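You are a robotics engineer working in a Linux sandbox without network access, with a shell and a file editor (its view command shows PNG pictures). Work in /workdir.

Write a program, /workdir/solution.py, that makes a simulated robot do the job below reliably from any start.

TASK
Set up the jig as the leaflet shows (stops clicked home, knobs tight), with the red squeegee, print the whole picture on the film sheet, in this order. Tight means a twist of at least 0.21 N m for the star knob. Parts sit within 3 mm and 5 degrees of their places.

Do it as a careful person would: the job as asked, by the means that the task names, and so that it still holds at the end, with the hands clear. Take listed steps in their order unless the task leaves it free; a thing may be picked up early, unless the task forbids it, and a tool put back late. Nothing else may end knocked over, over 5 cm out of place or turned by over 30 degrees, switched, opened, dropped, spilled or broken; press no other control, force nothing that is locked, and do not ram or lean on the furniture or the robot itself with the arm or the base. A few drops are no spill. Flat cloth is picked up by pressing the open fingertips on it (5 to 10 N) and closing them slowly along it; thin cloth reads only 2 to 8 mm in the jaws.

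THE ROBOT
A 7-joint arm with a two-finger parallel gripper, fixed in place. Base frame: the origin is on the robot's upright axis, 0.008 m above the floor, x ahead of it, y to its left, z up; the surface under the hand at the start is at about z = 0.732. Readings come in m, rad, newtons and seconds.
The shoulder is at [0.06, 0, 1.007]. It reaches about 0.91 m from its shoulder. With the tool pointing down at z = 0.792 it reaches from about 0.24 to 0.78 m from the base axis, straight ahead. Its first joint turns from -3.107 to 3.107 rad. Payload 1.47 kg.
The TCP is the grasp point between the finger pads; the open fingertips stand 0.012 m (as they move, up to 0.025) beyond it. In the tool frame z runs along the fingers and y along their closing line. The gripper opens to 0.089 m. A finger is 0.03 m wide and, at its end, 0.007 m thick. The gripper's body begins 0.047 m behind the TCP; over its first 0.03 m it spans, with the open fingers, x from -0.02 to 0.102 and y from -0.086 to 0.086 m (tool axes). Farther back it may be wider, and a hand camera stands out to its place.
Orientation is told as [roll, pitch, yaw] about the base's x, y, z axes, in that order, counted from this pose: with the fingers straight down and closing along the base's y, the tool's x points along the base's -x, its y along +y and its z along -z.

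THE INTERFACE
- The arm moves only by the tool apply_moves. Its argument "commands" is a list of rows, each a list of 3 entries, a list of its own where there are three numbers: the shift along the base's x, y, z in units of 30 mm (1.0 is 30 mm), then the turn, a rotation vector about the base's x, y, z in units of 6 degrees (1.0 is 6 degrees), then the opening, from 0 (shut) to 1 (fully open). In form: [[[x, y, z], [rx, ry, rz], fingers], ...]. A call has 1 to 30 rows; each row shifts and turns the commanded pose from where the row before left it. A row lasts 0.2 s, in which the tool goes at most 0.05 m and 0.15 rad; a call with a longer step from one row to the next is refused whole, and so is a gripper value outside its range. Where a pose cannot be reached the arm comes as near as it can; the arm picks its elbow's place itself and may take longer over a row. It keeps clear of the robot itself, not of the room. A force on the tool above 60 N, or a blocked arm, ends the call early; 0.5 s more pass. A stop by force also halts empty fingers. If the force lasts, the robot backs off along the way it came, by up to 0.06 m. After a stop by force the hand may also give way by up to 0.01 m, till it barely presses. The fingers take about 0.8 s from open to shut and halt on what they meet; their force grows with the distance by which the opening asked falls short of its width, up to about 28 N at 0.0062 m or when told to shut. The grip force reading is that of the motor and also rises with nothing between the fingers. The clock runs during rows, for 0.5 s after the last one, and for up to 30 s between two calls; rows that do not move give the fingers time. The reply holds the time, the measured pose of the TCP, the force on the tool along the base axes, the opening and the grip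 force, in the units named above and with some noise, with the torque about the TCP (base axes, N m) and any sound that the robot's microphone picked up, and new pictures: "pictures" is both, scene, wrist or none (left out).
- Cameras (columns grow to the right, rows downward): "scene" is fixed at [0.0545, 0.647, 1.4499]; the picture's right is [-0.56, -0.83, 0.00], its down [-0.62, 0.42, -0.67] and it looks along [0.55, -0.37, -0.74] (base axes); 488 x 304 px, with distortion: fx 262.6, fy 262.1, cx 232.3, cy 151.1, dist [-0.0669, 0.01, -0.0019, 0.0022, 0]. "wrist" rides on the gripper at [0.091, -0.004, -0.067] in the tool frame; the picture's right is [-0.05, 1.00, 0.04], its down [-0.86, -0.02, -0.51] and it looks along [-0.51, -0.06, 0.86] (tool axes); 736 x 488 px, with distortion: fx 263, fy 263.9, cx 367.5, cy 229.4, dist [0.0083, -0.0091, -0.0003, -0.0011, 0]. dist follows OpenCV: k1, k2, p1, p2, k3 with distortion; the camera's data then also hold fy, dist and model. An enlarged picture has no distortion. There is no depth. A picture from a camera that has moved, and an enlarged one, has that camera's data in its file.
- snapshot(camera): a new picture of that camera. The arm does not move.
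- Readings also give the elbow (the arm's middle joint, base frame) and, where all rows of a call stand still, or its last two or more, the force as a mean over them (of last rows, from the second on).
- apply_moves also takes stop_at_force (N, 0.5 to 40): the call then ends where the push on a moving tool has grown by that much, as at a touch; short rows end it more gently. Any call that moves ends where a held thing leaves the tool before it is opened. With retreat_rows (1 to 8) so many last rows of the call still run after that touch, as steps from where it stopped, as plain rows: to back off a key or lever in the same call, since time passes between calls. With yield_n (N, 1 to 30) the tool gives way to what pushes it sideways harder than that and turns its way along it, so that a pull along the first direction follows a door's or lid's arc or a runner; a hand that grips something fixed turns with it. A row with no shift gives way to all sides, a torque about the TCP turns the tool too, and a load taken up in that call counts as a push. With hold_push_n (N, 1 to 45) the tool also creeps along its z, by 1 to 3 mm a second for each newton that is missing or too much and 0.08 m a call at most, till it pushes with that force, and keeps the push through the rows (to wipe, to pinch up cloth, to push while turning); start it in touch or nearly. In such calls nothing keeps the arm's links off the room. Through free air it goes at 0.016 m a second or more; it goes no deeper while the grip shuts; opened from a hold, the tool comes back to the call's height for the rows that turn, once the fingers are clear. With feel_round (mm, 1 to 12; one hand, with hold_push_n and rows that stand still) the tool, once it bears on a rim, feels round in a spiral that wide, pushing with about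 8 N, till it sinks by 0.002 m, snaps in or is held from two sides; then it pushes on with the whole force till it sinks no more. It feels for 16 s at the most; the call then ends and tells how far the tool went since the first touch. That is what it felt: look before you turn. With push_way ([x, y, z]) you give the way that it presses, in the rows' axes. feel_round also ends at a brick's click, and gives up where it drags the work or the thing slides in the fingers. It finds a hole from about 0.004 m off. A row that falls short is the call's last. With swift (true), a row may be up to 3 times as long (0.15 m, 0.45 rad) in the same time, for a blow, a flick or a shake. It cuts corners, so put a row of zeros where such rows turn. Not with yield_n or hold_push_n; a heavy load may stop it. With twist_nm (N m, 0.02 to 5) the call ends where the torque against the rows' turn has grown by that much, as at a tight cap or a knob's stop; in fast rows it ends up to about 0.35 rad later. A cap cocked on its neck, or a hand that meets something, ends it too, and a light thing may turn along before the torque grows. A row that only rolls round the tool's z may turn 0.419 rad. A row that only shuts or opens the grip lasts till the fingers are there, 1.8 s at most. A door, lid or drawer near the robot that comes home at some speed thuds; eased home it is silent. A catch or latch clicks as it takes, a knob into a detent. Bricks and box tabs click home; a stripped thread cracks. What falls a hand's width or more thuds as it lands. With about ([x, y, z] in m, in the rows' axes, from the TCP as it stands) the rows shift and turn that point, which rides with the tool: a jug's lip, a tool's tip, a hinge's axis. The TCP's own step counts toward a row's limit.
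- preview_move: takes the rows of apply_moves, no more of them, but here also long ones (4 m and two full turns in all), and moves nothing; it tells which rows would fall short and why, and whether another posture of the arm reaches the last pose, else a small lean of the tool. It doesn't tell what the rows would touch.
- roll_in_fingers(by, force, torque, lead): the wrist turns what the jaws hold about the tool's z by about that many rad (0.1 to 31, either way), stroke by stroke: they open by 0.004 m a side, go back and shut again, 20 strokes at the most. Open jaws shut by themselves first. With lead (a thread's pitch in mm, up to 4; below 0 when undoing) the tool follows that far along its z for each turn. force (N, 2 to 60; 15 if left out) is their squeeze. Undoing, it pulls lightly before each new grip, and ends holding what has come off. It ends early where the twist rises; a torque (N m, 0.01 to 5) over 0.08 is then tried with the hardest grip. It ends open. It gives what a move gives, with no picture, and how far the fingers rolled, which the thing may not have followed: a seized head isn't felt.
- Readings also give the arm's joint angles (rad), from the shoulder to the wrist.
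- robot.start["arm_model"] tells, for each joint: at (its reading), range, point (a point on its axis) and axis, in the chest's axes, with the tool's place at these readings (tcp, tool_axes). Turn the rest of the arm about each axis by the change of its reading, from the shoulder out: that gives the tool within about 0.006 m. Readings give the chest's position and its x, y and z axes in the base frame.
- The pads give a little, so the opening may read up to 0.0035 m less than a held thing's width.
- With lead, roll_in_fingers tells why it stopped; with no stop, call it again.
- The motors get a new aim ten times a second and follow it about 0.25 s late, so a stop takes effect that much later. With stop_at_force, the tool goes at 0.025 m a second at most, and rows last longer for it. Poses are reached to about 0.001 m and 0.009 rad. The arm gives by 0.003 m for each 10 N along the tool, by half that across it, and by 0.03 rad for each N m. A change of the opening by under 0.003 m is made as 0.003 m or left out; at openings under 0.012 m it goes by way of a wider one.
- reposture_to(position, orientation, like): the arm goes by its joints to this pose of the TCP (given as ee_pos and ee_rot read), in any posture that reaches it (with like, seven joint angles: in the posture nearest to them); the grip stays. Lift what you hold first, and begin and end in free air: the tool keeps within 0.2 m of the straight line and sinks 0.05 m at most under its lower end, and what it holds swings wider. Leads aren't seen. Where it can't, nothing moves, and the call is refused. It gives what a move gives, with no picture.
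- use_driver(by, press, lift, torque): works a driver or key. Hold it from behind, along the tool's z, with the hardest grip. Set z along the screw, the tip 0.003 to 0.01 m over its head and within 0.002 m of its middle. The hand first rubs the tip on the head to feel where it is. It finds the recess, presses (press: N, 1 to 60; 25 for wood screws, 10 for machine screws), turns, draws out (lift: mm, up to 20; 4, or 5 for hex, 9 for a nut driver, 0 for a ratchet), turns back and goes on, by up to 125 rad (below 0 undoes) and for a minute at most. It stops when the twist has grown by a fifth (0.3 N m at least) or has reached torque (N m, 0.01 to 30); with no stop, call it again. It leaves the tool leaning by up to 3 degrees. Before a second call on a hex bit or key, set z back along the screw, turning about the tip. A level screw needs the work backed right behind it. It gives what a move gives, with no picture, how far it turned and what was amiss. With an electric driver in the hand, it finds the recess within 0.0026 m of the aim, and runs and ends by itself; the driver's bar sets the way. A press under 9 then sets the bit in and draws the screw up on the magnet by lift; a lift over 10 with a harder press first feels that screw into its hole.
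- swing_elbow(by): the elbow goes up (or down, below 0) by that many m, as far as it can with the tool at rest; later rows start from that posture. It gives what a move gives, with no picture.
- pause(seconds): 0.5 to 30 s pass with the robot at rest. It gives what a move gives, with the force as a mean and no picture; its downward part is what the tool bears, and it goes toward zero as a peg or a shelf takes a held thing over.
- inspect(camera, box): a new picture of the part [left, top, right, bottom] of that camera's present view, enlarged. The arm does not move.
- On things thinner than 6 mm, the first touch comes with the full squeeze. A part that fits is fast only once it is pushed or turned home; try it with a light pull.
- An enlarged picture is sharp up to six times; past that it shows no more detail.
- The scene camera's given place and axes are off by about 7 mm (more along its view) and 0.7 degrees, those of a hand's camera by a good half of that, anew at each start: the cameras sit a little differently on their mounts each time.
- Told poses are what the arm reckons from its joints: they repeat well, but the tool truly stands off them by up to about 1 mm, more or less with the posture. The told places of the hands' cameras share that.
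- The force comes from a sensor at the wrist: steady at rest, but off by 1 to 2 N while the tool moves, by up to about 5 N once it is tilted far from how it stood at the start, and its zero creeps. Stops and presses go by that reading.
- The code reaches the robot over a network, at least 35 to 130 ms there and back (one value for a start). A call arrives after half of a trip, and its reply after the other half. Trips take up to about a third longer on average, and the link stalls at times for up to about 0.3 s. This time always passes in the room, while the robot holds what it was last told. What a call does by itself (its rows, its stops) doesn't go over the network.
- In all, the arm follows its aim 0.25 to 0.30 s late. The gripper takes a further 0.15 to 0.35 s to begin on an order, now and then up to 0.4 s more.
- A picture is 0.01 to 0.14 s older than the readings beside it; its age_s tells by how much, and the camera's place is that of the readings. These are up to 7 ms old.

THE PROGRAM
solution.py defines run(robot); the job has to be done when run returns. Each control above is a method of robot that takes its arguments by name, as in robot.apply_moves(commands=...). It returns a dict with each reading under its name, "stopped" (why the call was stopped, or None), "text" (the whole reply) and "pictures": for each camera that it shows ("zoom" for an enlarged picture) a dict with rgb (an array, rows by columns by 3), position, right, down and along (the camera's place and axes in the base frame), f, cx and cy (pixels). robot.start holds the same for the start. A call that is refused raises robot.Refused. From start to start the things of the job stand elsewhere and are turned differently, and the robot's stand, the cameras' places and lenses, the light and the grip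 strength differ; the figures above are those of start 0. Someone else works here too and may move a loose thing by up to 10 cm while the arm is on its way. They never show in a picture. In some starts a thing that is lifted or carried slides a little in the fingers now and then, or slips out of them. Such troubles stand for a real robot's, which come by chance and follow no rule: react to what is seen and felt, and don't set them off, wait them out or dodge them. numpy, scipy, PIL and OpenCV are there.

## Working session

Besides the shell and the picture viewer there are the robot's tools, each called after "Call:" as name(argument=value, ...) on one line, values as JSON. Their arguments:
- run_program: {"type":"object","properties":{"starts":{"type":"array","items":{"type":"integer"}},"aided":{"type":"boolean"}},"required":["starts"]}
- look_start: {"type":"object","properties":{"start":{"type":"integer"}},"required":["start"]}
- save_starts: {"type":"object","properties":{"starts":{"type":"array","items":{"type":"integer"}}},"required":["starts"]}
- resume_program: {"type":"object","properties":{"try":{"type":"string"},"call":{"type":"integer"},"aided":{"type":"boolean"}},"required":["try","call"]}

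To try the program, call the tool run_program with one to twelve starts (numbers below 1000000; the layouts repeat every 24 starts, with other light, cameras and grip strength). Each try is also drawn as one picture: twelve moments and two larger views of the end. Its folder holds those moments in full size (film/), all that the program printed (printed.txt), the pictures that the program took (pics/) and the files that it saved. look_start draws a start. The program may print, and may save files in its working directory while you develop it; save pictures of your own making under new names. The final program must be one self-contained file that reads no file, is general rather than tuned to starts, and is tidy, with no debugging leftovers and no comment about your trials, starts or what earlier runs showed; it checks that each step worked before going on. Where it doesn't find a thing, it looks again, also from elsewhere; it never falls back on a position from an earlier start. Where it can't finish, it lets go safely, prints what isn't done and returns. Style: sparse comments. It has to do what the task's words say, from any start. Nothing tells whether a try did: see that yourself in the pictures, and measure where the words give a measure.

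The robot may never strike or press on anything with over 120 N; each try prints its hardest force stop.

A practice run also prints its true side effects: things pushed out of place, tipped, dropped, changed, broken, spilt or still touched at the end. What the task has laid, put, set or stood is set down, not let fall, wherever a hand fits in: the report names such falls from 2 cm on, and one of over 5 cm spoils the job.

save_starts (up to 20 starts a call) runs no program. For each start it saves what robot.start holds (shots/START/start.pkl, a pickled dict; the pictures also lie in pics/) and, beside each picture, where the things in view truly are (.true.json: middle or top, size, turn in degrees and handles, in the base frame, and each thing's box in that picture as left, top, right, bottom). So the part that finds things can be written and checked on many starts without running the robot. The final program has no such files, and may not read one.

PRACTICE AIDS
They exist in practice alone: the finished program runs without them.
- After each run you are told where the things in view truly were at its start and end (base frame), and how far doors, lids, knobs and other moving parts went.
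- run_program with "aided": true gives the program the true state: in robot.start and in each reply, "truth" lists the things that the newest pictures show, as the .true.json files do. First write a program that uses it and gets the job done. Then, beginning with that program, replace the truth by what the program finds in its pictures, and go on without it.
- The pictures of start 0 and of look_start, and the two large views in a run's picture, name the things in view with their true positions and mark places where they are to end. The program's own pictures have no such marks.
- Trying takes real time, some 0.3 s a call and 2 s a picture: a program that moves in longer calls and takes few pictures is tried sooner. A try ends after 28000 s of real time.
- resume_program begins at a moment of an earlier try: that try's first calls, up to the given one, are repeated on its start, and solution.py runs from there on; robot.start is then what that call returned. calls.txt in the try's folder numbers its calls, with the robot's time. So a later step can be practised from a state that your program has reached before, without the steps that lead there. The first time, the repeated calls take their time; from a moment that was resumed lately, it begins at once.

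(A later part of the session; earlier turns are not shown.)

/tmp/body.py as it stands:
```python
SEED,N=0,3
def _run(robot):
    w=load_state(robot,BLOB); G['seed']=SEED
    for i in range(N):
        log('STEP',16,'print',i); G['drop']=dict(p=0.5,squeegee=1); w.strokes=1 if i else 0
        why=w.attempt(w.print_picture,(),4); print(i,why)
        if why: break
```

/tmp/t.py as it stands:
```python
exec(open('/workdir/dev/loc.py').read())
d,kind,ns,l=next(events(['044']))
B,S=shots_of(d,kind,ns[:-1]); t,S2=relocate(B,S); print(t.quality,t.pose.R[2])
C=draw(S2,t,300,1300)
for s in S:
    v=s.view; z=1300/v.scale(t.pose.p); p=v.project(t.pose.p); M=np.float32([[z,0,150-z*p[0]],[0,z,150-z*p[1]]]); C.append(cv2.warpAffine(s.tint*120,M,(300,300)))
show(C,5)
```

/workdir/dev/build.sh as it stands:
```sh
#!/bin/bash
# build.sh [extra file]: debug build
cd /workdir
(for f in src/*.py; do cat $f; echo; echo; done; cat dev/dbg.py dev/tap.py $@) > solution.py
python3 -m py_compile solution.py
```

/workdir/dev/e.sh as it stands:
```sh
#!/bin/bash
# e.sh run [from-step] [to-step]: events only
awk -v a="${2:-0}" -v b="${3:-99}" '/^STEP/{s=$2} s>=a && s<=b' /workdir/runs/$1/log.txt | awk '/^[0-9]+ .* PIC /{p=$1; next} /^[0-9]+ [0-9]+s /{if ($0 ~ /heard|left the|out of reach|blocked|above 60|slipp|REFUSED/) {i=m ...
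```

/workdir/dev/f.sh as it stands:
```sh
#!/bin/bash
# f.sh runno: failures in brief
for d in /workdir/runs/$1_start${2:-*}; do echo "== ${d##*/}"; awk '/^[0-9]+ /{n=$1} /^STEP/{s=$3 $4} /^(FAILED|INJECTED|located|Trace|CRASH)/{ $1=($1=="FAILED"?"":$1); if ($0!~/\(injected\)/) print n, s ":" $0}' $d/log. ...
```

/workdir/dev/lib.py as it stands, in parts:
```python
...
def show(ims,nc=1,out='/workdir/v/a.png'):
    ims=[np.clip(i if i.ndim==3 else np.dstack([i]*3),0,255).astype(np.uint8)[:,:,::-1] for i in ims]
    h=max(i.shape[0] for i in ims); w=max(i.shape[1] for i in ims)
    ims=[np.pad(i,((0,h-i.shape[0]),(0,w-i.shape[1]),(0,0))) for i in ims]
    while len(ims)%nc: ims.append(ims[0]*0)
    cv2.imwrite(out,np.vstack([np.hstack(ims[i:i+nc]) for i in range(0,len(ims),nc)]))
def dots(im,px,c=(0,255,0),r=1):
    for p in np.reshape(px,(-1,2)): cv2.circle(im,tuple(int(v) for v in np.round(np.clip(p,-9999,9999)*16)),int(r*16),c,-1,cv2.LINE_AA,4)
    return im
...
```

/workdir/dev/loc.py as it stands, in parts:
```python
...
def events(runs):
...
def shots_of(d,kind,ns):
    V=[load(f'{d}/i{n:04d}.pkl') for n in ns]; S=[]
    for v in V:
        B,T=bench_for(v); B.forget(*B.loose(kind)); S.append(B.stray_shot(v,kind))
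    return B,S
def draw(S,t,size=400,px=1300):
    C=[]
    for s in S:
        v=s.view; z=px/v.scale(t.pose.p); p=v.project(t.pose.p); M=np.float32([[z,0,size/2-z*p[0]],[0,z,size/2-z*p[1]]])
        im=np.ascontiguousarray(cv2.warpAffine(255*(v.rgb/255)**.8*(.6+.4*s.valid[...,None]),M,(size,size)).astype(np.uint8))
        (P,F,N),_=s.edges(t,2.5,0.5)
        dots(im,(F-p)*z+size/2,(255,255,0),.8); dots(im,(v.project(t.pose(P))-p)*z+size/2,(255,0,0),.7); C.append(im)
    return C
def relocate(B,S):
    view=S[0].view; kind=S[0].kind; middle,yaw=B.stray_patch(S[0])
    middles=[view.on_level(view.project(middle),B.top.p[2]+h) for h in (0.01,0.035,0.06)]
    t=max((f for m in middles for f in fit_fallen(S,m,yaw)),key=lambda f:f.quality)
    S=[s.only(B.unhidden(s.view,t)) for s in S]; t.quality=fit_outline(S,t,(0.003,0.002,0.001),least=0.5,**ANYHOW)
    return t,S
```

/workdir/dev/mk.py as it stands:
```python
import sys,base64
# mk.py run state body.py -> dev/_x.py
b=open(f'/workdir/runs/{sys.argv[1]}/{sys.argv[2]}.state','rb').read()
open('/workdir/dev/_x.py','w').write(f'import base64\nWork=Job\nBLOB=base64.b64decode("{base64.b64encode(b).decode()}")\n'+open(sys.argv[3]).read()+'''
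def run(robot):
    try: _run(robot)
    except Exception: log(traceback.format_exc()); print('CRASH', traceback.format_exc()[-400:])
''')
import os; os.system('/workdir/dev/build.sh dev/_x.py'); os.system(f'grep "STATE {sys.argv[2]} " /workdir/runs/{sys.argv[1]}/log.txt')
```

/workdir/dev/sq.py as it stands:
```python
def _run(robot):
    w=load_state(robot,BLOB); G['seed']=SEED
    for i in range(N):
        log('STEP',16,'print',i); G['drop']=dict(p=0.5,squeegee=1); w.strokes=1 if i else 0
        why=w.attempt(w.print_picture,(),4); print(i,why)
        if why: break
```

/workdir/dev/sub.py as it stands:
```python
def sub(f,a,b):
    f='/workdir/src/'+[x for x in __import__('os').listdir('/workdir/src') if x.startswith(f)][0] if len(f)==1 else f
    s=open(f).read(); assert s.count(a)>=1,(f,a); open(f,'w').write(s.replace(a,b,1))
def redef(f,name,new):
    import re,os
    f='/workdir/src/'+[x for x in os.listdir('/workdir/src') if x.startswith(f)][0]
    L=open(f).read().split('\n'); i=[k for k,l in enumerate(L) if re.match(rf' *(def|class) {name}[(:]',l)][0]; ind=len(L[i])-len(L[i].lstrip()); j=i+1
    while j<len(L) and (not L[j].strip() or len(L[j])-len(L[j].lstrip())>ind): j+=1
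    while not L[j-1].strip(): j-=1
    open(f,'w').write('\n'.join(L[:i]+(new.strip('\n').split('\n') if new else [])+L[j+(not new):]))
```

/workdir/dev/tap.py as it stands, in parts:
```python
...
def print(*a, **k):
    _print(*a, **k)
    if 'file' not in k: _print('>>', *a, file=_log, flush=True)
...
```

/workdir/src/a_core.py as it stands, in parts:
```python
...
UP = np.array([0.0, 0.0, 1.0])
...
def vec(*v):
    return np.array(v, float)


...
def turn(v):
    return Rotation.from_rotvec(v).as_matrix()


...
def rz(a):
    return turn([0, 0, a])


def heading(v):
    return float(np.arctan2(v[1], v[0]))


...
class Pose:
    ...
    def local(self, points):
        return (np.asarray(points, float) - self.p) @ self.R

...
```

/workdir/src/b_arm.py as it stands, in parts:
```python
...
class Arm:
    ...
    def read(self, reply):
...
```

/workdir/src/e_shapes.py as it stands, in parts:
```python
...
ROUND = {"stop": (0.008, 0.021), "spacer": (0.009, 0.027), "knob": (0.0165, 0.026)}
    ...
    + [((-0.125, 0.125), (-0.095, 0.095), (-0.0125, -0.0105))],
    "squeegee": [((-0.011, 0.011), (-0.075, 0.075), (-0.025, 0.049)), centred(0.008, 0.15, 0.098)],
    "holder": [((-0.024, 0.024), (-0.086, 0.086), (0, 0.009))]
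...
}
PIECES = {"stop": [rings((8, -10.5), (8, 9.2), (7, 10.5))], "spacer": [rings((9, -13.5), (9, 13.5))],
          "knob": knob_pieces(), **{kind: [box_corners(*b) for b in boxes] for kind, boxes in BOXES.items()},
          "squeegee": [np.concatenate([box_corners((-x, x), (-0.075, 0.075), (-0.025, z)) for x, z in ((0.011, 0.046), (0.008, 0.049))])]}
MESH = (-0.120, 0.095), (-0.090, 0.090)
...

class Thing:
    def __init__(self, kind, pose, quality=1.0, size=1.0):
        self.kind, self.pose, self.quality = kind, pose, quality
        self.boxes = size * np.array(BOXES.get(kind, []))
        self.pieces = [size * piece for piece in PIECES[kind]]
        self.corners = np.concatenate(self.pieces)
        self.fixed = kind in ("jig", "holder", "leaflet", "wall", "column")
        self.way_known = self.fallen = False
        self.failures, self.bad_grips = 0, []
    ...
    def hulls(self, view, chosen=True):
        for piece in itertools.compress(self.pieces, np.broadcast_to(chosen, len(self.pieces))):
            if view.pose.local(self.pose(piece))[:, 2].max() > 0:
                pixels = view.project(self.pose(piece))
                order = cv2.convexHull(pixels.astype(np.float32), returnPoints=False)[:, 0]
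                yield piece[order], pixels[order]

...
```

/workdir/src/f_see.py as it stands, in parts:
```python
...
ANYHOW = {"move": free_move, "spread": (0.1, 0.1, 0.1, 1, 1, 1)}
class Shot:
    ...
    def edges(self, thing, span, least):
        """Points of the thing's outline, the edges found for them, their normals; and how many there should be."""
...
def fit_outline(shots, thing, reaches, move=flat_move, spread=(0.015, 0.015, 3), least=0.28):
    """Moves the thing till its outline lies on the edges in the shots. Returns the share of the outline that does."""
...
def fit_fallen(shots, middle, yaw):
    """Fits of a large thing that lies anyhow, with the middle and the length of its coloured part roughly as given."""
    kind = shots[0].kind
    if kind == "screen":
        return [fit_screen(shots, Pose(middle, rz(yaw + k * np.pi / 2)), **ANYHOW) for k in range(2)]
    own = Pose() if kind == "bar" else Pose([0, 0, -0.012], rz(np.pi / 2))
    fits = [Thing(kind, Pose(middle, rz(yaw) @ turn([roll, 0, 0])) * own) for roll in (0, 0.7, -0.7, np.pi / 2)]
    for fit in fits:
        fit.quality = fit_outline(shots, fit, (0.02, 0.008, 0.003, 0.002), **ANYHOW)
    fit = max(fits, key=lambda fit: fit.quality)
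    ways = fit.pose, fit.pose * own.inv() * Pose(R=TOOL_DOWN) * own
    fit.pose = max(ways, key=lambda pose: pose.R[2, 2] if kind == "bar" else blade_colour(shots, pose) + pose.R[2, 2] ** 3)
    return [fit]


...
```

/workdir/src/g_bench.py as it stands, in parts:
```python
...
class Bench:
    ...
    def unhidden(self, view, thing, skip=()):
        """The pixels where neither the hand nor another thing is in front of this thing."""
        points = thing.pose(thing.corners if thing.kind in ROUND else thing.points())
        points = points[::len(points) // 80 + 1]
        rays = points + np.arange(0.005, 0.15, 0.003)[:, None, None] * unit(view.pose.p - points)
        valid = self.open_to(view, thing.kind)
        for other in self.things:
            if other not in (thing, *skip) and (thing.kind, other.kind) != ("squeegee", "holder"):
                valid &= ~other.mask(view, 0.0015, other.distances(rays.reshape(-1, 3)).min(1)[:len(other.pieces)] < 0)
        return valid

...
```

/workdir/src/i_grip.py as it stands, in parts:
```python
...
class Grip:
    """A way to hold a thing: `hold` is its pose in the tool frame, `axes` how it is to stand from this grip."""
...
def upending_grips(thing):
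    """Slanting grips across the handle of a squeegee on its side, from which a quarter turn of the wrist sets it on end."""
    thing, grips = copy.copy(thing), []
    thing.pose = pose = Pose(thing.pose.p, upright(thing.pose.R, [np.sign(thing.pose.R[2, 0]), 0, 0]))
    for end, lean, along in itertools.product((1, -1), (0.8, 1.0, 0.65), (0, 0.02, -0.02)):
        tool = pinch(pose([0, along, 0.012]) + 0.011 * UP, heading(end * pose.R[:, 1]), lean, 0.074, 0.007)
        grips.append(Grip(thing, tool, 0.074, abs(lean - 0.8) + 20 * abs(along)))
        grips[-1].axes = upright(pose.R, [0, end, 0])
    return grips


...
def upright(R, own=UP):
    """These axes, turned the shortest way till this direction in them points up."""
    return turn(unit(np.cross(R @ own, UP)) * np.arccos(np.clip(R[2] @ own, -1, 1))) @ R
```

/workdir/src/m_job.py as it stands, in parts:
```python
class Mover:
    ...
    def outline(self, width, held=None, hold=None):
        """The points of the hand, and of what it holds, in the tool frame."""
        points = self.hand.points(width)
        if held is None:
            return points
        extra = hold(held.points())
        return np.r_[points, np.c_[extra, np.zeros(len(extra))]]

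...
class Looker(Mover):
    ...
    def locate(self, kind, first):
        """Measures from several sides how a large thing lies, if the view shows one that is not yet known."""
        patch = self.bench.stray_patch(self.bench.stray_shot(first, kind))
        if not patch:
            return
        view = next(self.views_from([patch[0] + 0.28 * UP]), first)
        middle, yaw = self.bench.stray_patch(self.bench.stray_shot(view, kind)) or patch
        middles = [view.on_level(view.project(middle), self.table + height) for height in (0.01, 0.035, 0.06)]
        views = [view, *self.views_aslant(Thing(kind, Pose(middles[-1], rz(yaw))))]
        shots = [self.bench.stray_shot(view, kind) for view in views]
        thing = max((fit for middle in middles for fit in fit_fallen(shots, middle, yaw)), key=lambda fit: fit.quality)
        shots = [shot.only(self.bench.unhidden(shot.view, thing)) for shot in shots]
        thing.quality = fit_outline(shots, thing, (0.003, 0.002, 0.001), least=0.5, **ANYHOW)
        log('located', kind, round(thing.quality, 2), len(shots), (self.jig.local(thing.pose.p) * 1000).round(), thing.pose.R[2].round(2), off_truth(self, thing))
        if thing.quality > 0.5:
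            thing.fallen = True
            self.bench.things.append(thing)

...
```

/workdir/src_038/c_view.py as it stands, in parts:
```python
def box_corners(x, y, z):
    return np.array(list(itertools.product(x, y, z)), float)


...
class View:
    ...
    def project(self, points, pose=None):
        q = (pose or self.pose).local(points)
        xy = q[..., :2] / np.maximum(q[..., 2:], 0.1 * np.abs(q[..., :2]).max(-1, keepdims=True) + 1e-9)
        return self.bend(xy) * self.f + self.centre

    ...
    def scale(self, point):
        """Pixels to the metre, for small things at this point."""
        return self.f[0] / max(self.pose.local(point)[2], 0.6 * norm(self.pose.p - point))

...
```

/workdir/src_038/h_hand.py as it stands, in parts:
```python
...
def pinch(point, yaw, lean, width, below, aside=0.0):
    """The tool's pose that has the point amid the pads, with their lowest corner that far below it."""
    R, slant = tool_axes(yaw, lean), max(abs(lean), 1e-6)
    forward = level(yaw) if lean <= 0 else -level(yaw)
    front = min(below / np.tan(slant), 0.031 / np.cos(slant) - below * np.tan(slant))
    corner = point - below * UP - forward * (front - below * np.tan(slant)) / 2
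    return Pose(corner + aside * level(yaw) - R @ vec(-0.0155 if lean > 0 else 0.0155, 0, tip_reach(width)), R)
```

View /workdir/v/a.png

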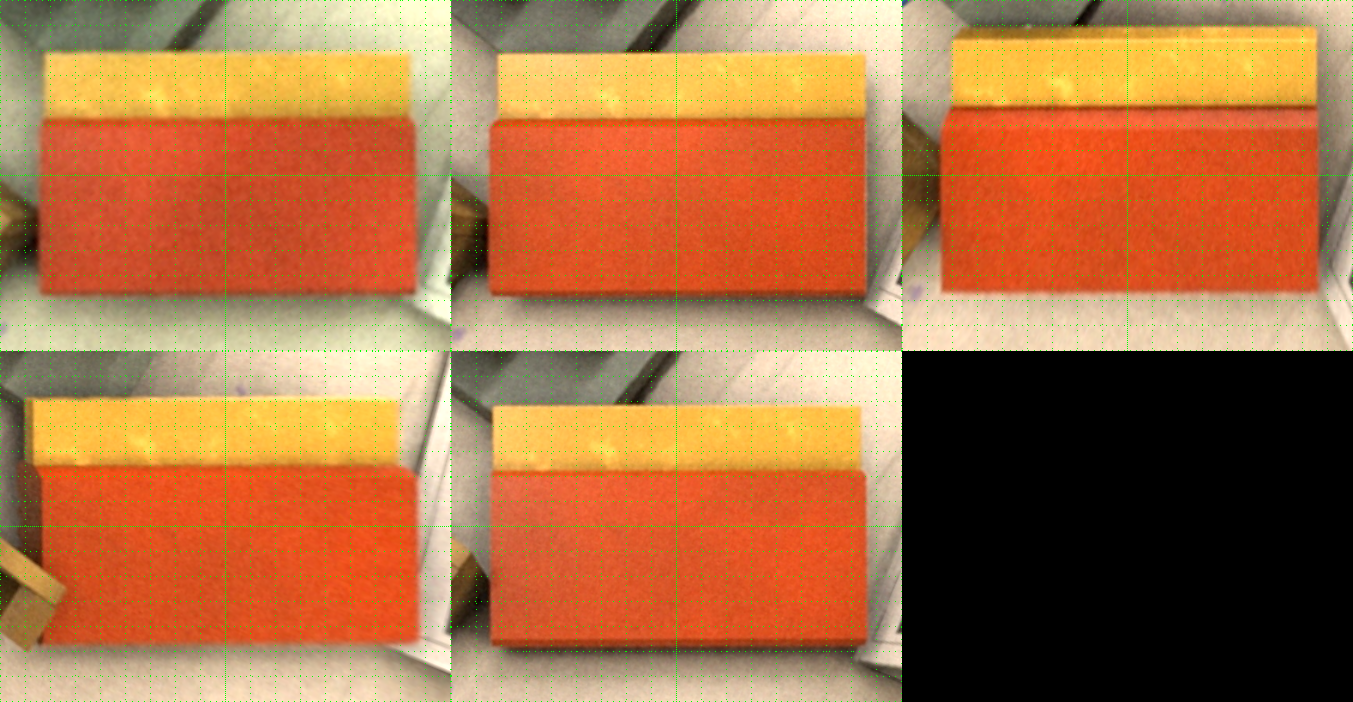

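```bash
cd /workdir && python3 - <<'E'
exec(open('dev/sub.py').read())
sub('e','''          "squeegee": [np.concatenate([box_corners((-x, x), (-0.075, 0.075), (-0.025, z)) for x, z in ((0.011, 0.046), (0.008, 0.049))])]}''',
'''          "squeegee": [np.r_[box_corners((-0.011, 0.011), (-0.075, 0.075), (-0.019, 0.046)),
                             box_corners((-0.007, 0.007), (-0.075, 0.075), (-0.022, 0.049))]]}''')
sub('e','(-0.075, 0.075), (-0.025, 0.049))','(-0.075, 0.075), (-0.022, 0.049))')
sub('f','Pose([0, 0, -0.012], rz(np.pi / 2))','Pose([0, 0, -0.0135], rz(np.pi / 2))')
sub('i','pinch(pose([0, along, 0.012]) + 0.011 * UP, heading(end * pose.R[:, 1]), lean, 0.074, 0.007)','pinch(pose([0, along, 0.0135]) + 0.011 * UP, heading(end * pose.R[:, 1]), lean, 0.071, 0.007)')
sub('i','Grip(thing, tool, 0.074,','Grip(thing, tool, 0.071,')
E
python3 /tmp/t.py; python3 dev/mk.py 040_start20 s16 /tmp/body.py
```

```text
0.6931608133086876 [ 0.932   0.0034 -0.3624]
STATE s16 after call 476
```

```bash
cd /workdir && cat > /tmp/t3.py <<'E'
exec(open('/workdir/dev/loc.py').read())
d,kind,ns,l=next(events(['044']))
B,S=shots_of(d,kind,ns[:-1]); T=tr(S[0].view,'squeegee')[0]
t,S2=relocate(B,S)
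for i in range(4):
    print(fit_outline(S2,t,(0.003,0.002,0.001),least=0.5,**ANYHOW),t.pose.R[2],(t.pose.p-T['centre'])*1000)
R=upright(t.pose.R,vec(np.sign(t.pose.R[2,0]),0,0)); P=Pose(T['centre'],R@turn([0,-0.157,0]))
if P.R[2,2]>0: P=Pose(T['centre'],R@turn([0,0.157,0]))
t.pose=P
print(fit_outline(S2,t,(0.003,0.002,0.001),least=0.5,**ANYHOW),t.pose.R[2],(t.pose.p-T['centre'])*1000)
for s in S: print((P.local(s.view.pose.p)*1000).round(), s.view.f)
C=[]
for s in S2:
    v=s.view; size=450; z=2400/v.scale(t.pose.p); p=v.project(t.pose.p); M=np.float32([[z,0,size/2-z*p[0]],[0,z,size/2-z*p[1]]])
    im=np.ascontiguousarray(cv2.warpAffine(255*(v.rgb/255)**.8*(.6+.4*s.valid[...,None]),M,(size,size)).astype(np.uint8))
    (Q,F,N),_=s.edges(t,2.5,0.5); dots(im,(v.project(t.pose(t.outline(v)[0]))-p)*z+size/2,(0,0,255),.9); dots(im,(F-p)*z+size/2,(0,255,0),.7); C.append(im)
show(C,3)
E
python3 /tmp/t3.py
```

```text
0.6975881261595547 [ 0.932   0.0028 -0.3624] [ 2.2533 -1.1276  9.4093]
0.6951672862453532 [ 0.9321  0.0021 -0.3623] [ 2.239  -1.1503  9.3788]
0.7009345794392523 [ 0.932   0.0029 -0.3626] [ 2.2709 -1.1382  9.3603]
0.6927374301675978 [ 0.932   0.0021 -0.3626] [ 2.2506 -1.1396  9.3865]
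0.656934306569343 [ 0.9818  0.0007 -0.1901] [ 1.1035 -0.1157  2.2336]
[286.  -0. -33.] [264.5 264.8]
[362. -85. -17.] [538.9 538.9]
[ 257.  -66. -237.] [485.1 485.1]
[279. 206. -97.] [483.3 483.3]
[372.  26.  39.] [538.9 538.9]
```

View /workdir/v/a.png

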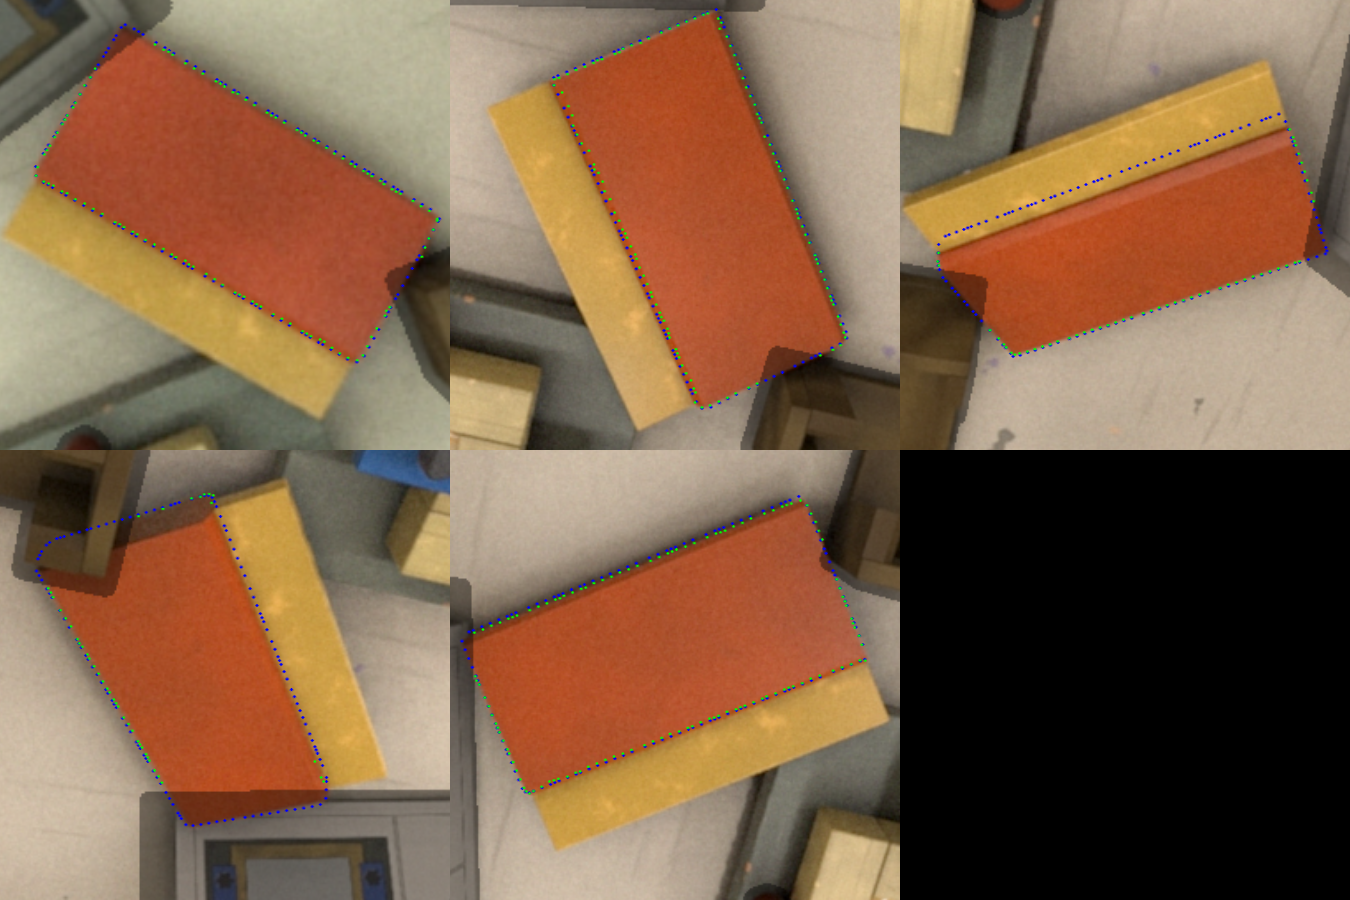

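```bash
cd /workdir && python3 - <<'E'
exec(open('dev/sub.py').read())
sub('e','''          "squeegee": [np.r_[box_corners((-0.011, 0.011), (-0.075, 0.075), (-0.019, 0.046)),
                             box_corners((-0.007, 0.007), (-0.075, 0.075), (-0.022, 0.049))]]}''',
'''          "squeegee": [np.concatenate([box_corners((-x, x), (-0.075, 0.075), z) for x, z in HANDLE])]}''')
sub('e','''PIECES = {''','''HANDLE = (0.011, (-0.019, 0.046)), (0.008, (0, 0.0485)), (0.0045, (-0.0225, 0))
PIECES = {''')
sub('e','''class Thing:''','''def above_blade(corners, eye):
    """The squeegee's handle without what its blade hides from this place."""
    behind = np.maximum(0.0045 - corners[:, 0] * np.sign(eye[0]), 0)
    return np.c_[corners[:, :2], np.maximum(corners[:, 2], behind * (-0.0225 - eye[2]) / max(abs(eye[0]), 0.1) - 0.0225)]


class Thing:''')
sub('e','''            if view.pose.local(self.pose(piece))[:, 2].max() > 0:
''','''            if self.kind == "squeegee":
                piece = above_blade(piece, self.pose.local(view.pose.p))
            if view.pose.local(self.pose(piece))[:, 2].max() > 0:
''')
E
python3 /tmp/t3.py | head -5; python3 dev/mk.py 040_start20 s16 /tmp/body.py
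```

```text
0.8363636363636363 [ 0.9872  0.0022 -0.1597] [ 1.0183 -0.0513  0.841 ]
0.8461538461538461 [ 0.9853  0.0023 -0.1709] [ 1.0762 -0.1042  1.2482]
0.8372943327239488 [ 0.9871  0.0023 -0.1601] [ 1.0124 -0.0634  0.857 ]
0.8425760286225402 [ 0.9853  0.0021 -0.1711] [ 1.077  -0.1073  1.2544]
0.8473967684021544 [ 0.9852  0.002  -0.1716] [ 1.086  -0.1073  1.2854]
STATE s16 after call 476
```

Call:
resume_program(try="040_start20", call=476, aided=true)

```text
start 20: the program ran to its end; ended at 2919 s after 1037 calls; force stops 0; side effects: none; picture: runs/045_start20/film.png
truly, at the start (base frame, m): teal printing screen middle [0.474, 0.338, 0.756], turned 151.0 degrees; brass spacer middle [0.386, -0.461, 0.757], turned 19.0 degrees; brass spacer middle [0.381, -0.355, 0.757], turned -39.0 degrees; brass spacer middle [0.361, -0.328, 0.757], turned -88.0 degrees; brass spacer middle [0.487, -0.318, 0.757], turned 132.0 degrees; clamp bar middle [0.428, -0.394, 0.748], turned -69.0 degrees; clamp bar middle [0.488, -0.552, 0.748], turned -87.0 degrees; register stop middle [0.478, -0.242, 0.752], turned -75.0 degrees; register stop middle [0.313, -0.33, 0.752], turned 177.0 degrees; register stop middle [0.36, -0.273, 0.752], turned 41.0 degrees; star knob middle [0.737, -0.188, 0.757], turned 83.0 degrees; star knob middle [0.551, -0.313, 0.757], turned -17.0 degrees; star knob middle [0.409, -0.241, 0.757], turned -159.0 degrees; red squeegee middle [0.634, -0.311, 0.801], turned -87.0 degrees; film sheet middle [0.466, -0.019, 0.762], its own corners [[0.352, 0.06, 0.762], [0.36, -0.109, 0.762], [0.58, -0.098, 0.762], [0.572, 0.071, 0.762]], 100% lying open
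truly, at the end (base frame, m): teal printing screen middle [0.474, -0.019, 0.776], turned -87.0 degrees; brass spacer middle [0.395, -0.149, 0.775], turned -12.0 degrees; brass spacer middle [0.566, -0.142, 0.775], turned -65.0 degrees; clamp bar middle [0.469, 0.108, 0.793], turned -87.0 degrees; clamp bar middle [0.481, -0.145, 0.793], turned -87.0 degrees; register stop middle [0.63, -0.071, 0.772], turned -129.0 degrees; star knob middle [0.383, 0.104, 0.811], turned 84.0 degrees; star knob middle [0.565, -0.141, 0.811], turned 93.0 degrees; star knob middle [0.396, -0.15, 0.811], turned 149.0 degrees; star knob middle [0.553, 0.112, 0.811], turned -169.0 degrees; red squeegee middle [0.582, -0.012, 0.815], turned 94.0 degrees
0 None
1 None
2 no squeegee is clearly seen
```

```bash
cd /workdir; R=$(ls runs | tail -1); echo $R; dev/e.sh $R 0 99 150 | head -50
```

```text
045_start20
 STEP 16 print 0
bare 0.7767
484 fit squeegee 0.98 1.0 [0. -0.4 0. ] 0.0 T jig [-0.2 -0.6 -0.7] tilt 90
488 fit squeegee 0.89 1.0 [-0.3 2.5 0. ] 0.0 T jig [-0. -3.1 -0.7] tilt 90
INJECTED squeegee 2 8
488 FAILED print_picture the arm did not arrive (the held thing left the tool (injected))
located squeegee 0.75 5 [237. -120. 2.] [0.99 -0.12 0.04] T jig [0.6 -2.2 -1.1] tilt 7
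521 fit squeegee 0.96 0.89 [-0.2 -0.1 0. ] 0.0 T jig [0.8 -2.1 -1.1] tilt 7
525 fit squeegee 0.91 0.92 [1.2 0. 0. ] 0.0 T jig [-0.5 -2. -1.1] tilt 7
531 fit squeegee 0.89 0.5 [2.1 -0.7 -1.2] 0.03 T tool [3.2 0.2 -1.2] tilt 89
slid 0.0042 T tool [2.5 -0.1 1.2] tilt 89
534 fit squeegee 0.94 0.5 [-0. -0.6 -0.1] 0.01 T tool [2.8 0.2 -0.9] tilt 91
slid 0.0001 T tool [2.8 -0.4 -0.8] tilt 91
543 fit squeegee 0.86 1.0 [-2. 0. 0.] 0.0 T jig [-1. -0. -0.7] tilt 90
547 fit squeegee 0.62 0.88 [0.3 -0.5 0. ] 0.01 T jig [-1.3 0.5 -0.7] tilt 90
554 fit squeegee 0.92 0.88 [-0. -0.2 0.1] 0.0 T tool [-0.3 -0.1 0.8] tilt 90
slid 0.0003 T tool [-0.6 -0.2 0.7] tilt 90
stroke 13.5 13.8 None
561 fit squeegee 0.92 0.88 [0. -0.2 0.2] 0.01 T tool [-0.2 -0.4 0.8] tilt 89
slid 0.0007 T tool [-0.5 -0.4 0.6] tilt 89
stroke 12.6 12.2 None
569 fit squeegee 0.88 0.88 [0.2 -0.1 0.1] 0.01 T tool [-0.7 -0.8 0.9] tilt 90
slid 0.0005 T tool [-0.8 -0.6 0.8] tilt 90
slip_on -0.0001
bare 0.4786
>> 0 None
576 STEP 16 print 1
580 fit squeegee 0.96 1.0 [-0.3 0.5 0. ] 0.0 T jig [-0.8 -0.5 -0.7] tilt 90
584 fit squeegee 0.93 1.0 [0.1 0.4 0. ] 0.0 T jig [-0.9 -0.9 -0.7] tilt 90
INJECTED squeegee 6 8
584 FAILED print_picture the arm did not arrive (the held thing left the tool (injected))
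located squeegee 0.33 5 [38. -3. 18.] [-1. -0.03 -0.03] T jig [1.7 -0.3 -3.5] tilt 180
located squeegee 0.6 5 [39. -2. 16.] [1. 0.01 0. ] T jig [0.5 -0.8 -2. ] tilt 180
635 fit squeegee 0.86 1.0 [0.1 -0.7 0. ] 0.0 T jig [0.4 -0.1 -2. ] tilt 180
639 fit squeegee 0.88 0.79 [0.3 0.4 0. ] 0.0 T jig [0.1 -0.5 -2. ] tilt 180
645 fit squeegee 0.94 0.5 [-1.2 2.3 -0.3] 0.02 T tool [1.4 0.2 -2.2] tilt 91
slid 0.0036 T tool [-0.2 1. -0.2] tilt 91
654 fit squeegee 0.83 1.0 [-0.6 0.2 0. ] 0.0 T jig [0.5 0.1 -0.7] tilt 90
659 fit squeegee 0.77 0.92 [0. -0.6 0. ] 0.0 T jig [0.5 0.6 -0.7] tilt 90
663 print_picture/stroke/carry/travel/glide reposture_to REFUSED it found no way there; nothing moved [-0.13 0.24 0. 1.86 0.27 1.1 1.26]
666 fit squeegee 0.83 0.88 [-0.3 0.9 -0.6] 0.0 T tool [1.8 -0.1 1.1] tilt 90
slid 0.0011 T tool [1. 0.2 1.9] tilt 90
stroke 14.0 14.3 None
674 fit squeegee 0.92 0.88 [0.4 -0. -1. ] 0.0 T tool [0.1 -1.2 0.9] tilt 90
slid 0.0012 T tool [0.3 -0.9 1.8] tilt 90
slip_on 0.0009
bare 0.4697
>> 1 None
681 STEP 16 print 2
685 fit squeegee 0.98 1.0 [0. -0.5 0. ] 0.01 T jig [-0.2 -0.5 -0.7] tilt 90
```

```bash
cd /workdir; dev/f.sh 045 | tr '|' '\n' | sed -n 4,16p; cat > /tmp/t.py <<'E'
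exec(open('/workdir/dev/loc.py').read())
E=list(events(['045'])); C=[]
for d,kind,ns,l in (E[1],E[3],E[4]):
    B,S=shots_of(d,kind,ns[:-1]); t,S2=relocate(B,S); print(t.quality,t.pose.R[2])
    C+=(draw(S2,t,300,1300)+[np.zeros((300,300,3))]*5)[:5]
show(C,5)
E
python3 /tmp/t.py
```

```text
 587 print1:INJ 
 613 print1:located squeegee 0.33 5 [38. -3. 18.] [-1. -0.03 -0.03]  [ 1.7 -0.3 -3.5] tilt 180 
 631 print1:located squeegee 0.6 5 [39. -2. 16.] [1. 0.01 0. ]  [ 0.5 -0.8 -2. ] tilt 180 
 695 print2:INJ 
 721 print2:located squeegee 0.11 5 [102. 3. 40.] [ 0.15 -0.01 0.99]  [ 6. -2.6 12.3] tilt 90 
 739 print2:located squeegee 0.0 5 [107. -0. 7.] [-0.08 -0.06 1. ]  [ 0.3 0.6 45. ] tilt 90 
 757 print2:located squeegee 0.0 5 [133. -4. 3.] [-0.56 -0.01 0.83]  [-25.1 4.3 49.7] tilt 90 
 775 print2:located squeegee 0.0 5 [107. -35. 5.] [-0.08 -0.05 1. ]  [ 0.5 35.1 47.2] tilt 90 
 793 print2:located squeegee 0.0 5 [99. 23. 2.] [ 0.21 -0.05 0.98]  [ 8.5 -23.1 50.7] tilt 90 
 811 print2:located squeegee 0.08 5 [79. -3. 37.] [ 0.44 -0.01 0.9 ]  [28.6 3.5 15.6] tilt 90 
 829 print2:located squeegee 0.0 5 [132. -1. 5.] [-0.56 0.01 0.83]  [-24. 1.7 47. ] tilt 90 
 847 print2:located squeegee 0.0 5 [135. -12. 6.] [-0.63 -0.02 0.78]  [-27.7 12.2 46.5] tilt 90 
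 868 print2:located squeegee 0.0 5 [83. -6. 11.] [0.13 0.03 0.99]  [25.1 6.5 41.7] tilt 90 
0.28327228327228327 [-0.9907  0.0109  0.1355]
0.10752688172043011 [ 0.2419 -0.0452  0.9693]
0.09174311926605505 [-0.467  -0.0149  0.8841]
```

View /workdir/v/a.png

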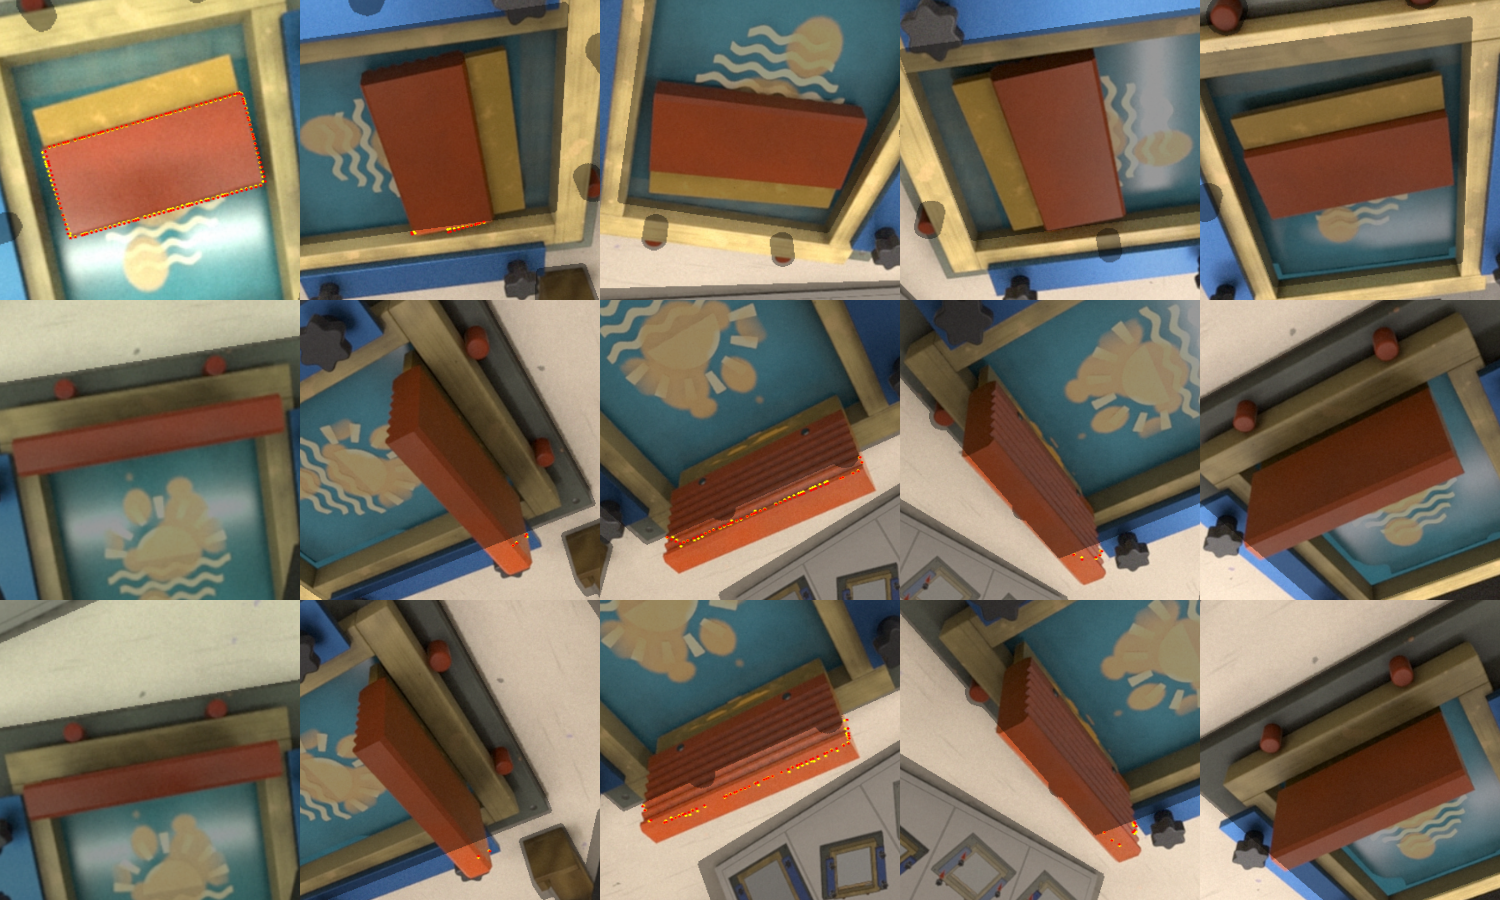

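```bash
cd /workdir && python3 - <<'E'
exec(open('dev/sub.py').read())
sub('g','''        points = thing.pose(thing.corners if thing.kind in ROUND else thing.points())
        points = points[::len(points) // 80 + 1]
        rays = points + np.arange(0.005, 0.15, 0.003)''','''        points, first = (thing.corners, 0.005) if thing.kind in ROUND else (thing.points(), 0.012)
        points = thing.pose(points[::len(points) // 80 + 1])
        rays = points + np.arange(first, 0.15, 0.003)''')
sub('m','(0.01, 0.035, 0.06)]','(0.01, 0.035, 0.06, 0.085)]')
sub('m','Pose(middles[-1], rz(yaw))','Pose(middles[2], rz(yaw))')
sub('/workdir/dev/loc.py','(0.01,0.035,0.06)','(0.01,0.035,0.06,0.085)')
E
cat > /tmp/t.py <<'E'
exec(open('/workdir/dev/loc.py').read())
import time
E=list(events(['045'])); C=[]
for d,kind,ns,l in E[:10]:
    t0=time.time(); B,S=shots_of(d,kind,ns[:-1]); t,S2=relocate(B,S); T=tr(S[0].view,kind)[0]; print(round(t.quality,2),t.pose.R[2].round(2),((t.pose.p-T['centre'])*1000).round(1),T['tilt'],round(time.time()-t0))
E
python3 /tmp/t.py
```

```text
0.62 [ 0.99 -0.13  0.06] [-0.6  2.1  0.3] 7 1
0.57 [-0.96  0.    0.28] [-0.   0.8  3.6] 180 1
0.65 [1.   0.01 0.  ] [-0.5  0.7  1.9] 180 1
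0.68 [-0.01  0.    1.  ] [0.5 0.5 1.9] 90 1
0.7 [-0.01  0.    1.  ] [0.5 0.7 1.7] 90 1
0.72 [-0.01  0.    1.  ] [0.6 0.5 1.6] 90 1
0.72 [-0.01  0.    1.  ] [0.5 0.7 1.6] 90 1
0.74 [-0.01 -0.    1.  ] [0.5 0.6 1.4] 90 1
0.71 [-0.01  0.    1.  ] [0.7 0.7 1.6] 90 1
0.7 [-0.01  0.    1.  ] [0.6 0.4 1.4] 90 1
```

```bash
cd /workdir && cp -r src src_045 && wc -l src/* && cat dev/build.sh dev/full.py dev/inj.py dev/f.sh
```

```text
   165 src/a_core.py
    91 src/b_arm.py
   152 src/c_view.py
    96 src/d_jig.py
   136 src/e_shapes.py
   204 src/f_see.py
   245 src/g_bench.py
    54 src/h_hand.py
   114 src/i_grip.py
    24 src/k_eye.py
   361 src/m_job.py
   210 src/n_handle.py
   237 src/p_job.py
  2089 total
#!/bin/bash
# build.sh [extra file]: debug build
cd /workdir
(for f in src/*.py; do cat $f; echo; echo; done; cat dev/dbg.py dev/tap.py $@) > solution.py
python3 -m py_compile solution.py
Work = Job
def run(robot):
    G['job'] = w = Job(Tap(robot))
    try: w.work()
    except Exception: log(traceback.format_exc()); print('CRASH', traceback.format_exc()[-300:])
Work = Job
def run(robot):
    G['job'] = w = Job(Tap(robot)); G['drop'] = dict(p=0.6, stop=3, screen=1, spacer=3, bar=2, knob=3)
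    try: w.work()
    except Exception: log(traceback.format_exc()); print('CRASH', traceback.format_exc()[-300:])
#!/bin/bash
# f.sh runno: failures in brief
for d in /workdir/runs/$1_start${2:-*}; do echo "== ${d##*/}"; awk '/^[0-9]+ /{n=$1} /^STEP/{s=$3 $4} /^(FAILED|INJECTED|located|Trace|CRASH)/{ $1=($1=="FAILED"?"":$1); if ($0!~/\(injected\)/) print n, s ":" $0}' $d/log.txt | sed -E 's/ (mount|fit_stop|fit_knob|print_picture) / /; s/the arm did not arrive .*left the tool.*/SLIP/; s/TRUE-off jig//; s/INJECTED.*/INJ/' | cut -c1-110 | awk '{k=$0; sub(/^[0-9]+ /,"",k); if (k==p) {c++} else { if (c) printf " (+%d)", c; printf "%s%s", (NR>1?" | ":""), $0; c=0}; p=k} END{if (c) printf " (+%d)", c; print ""}'; done
```

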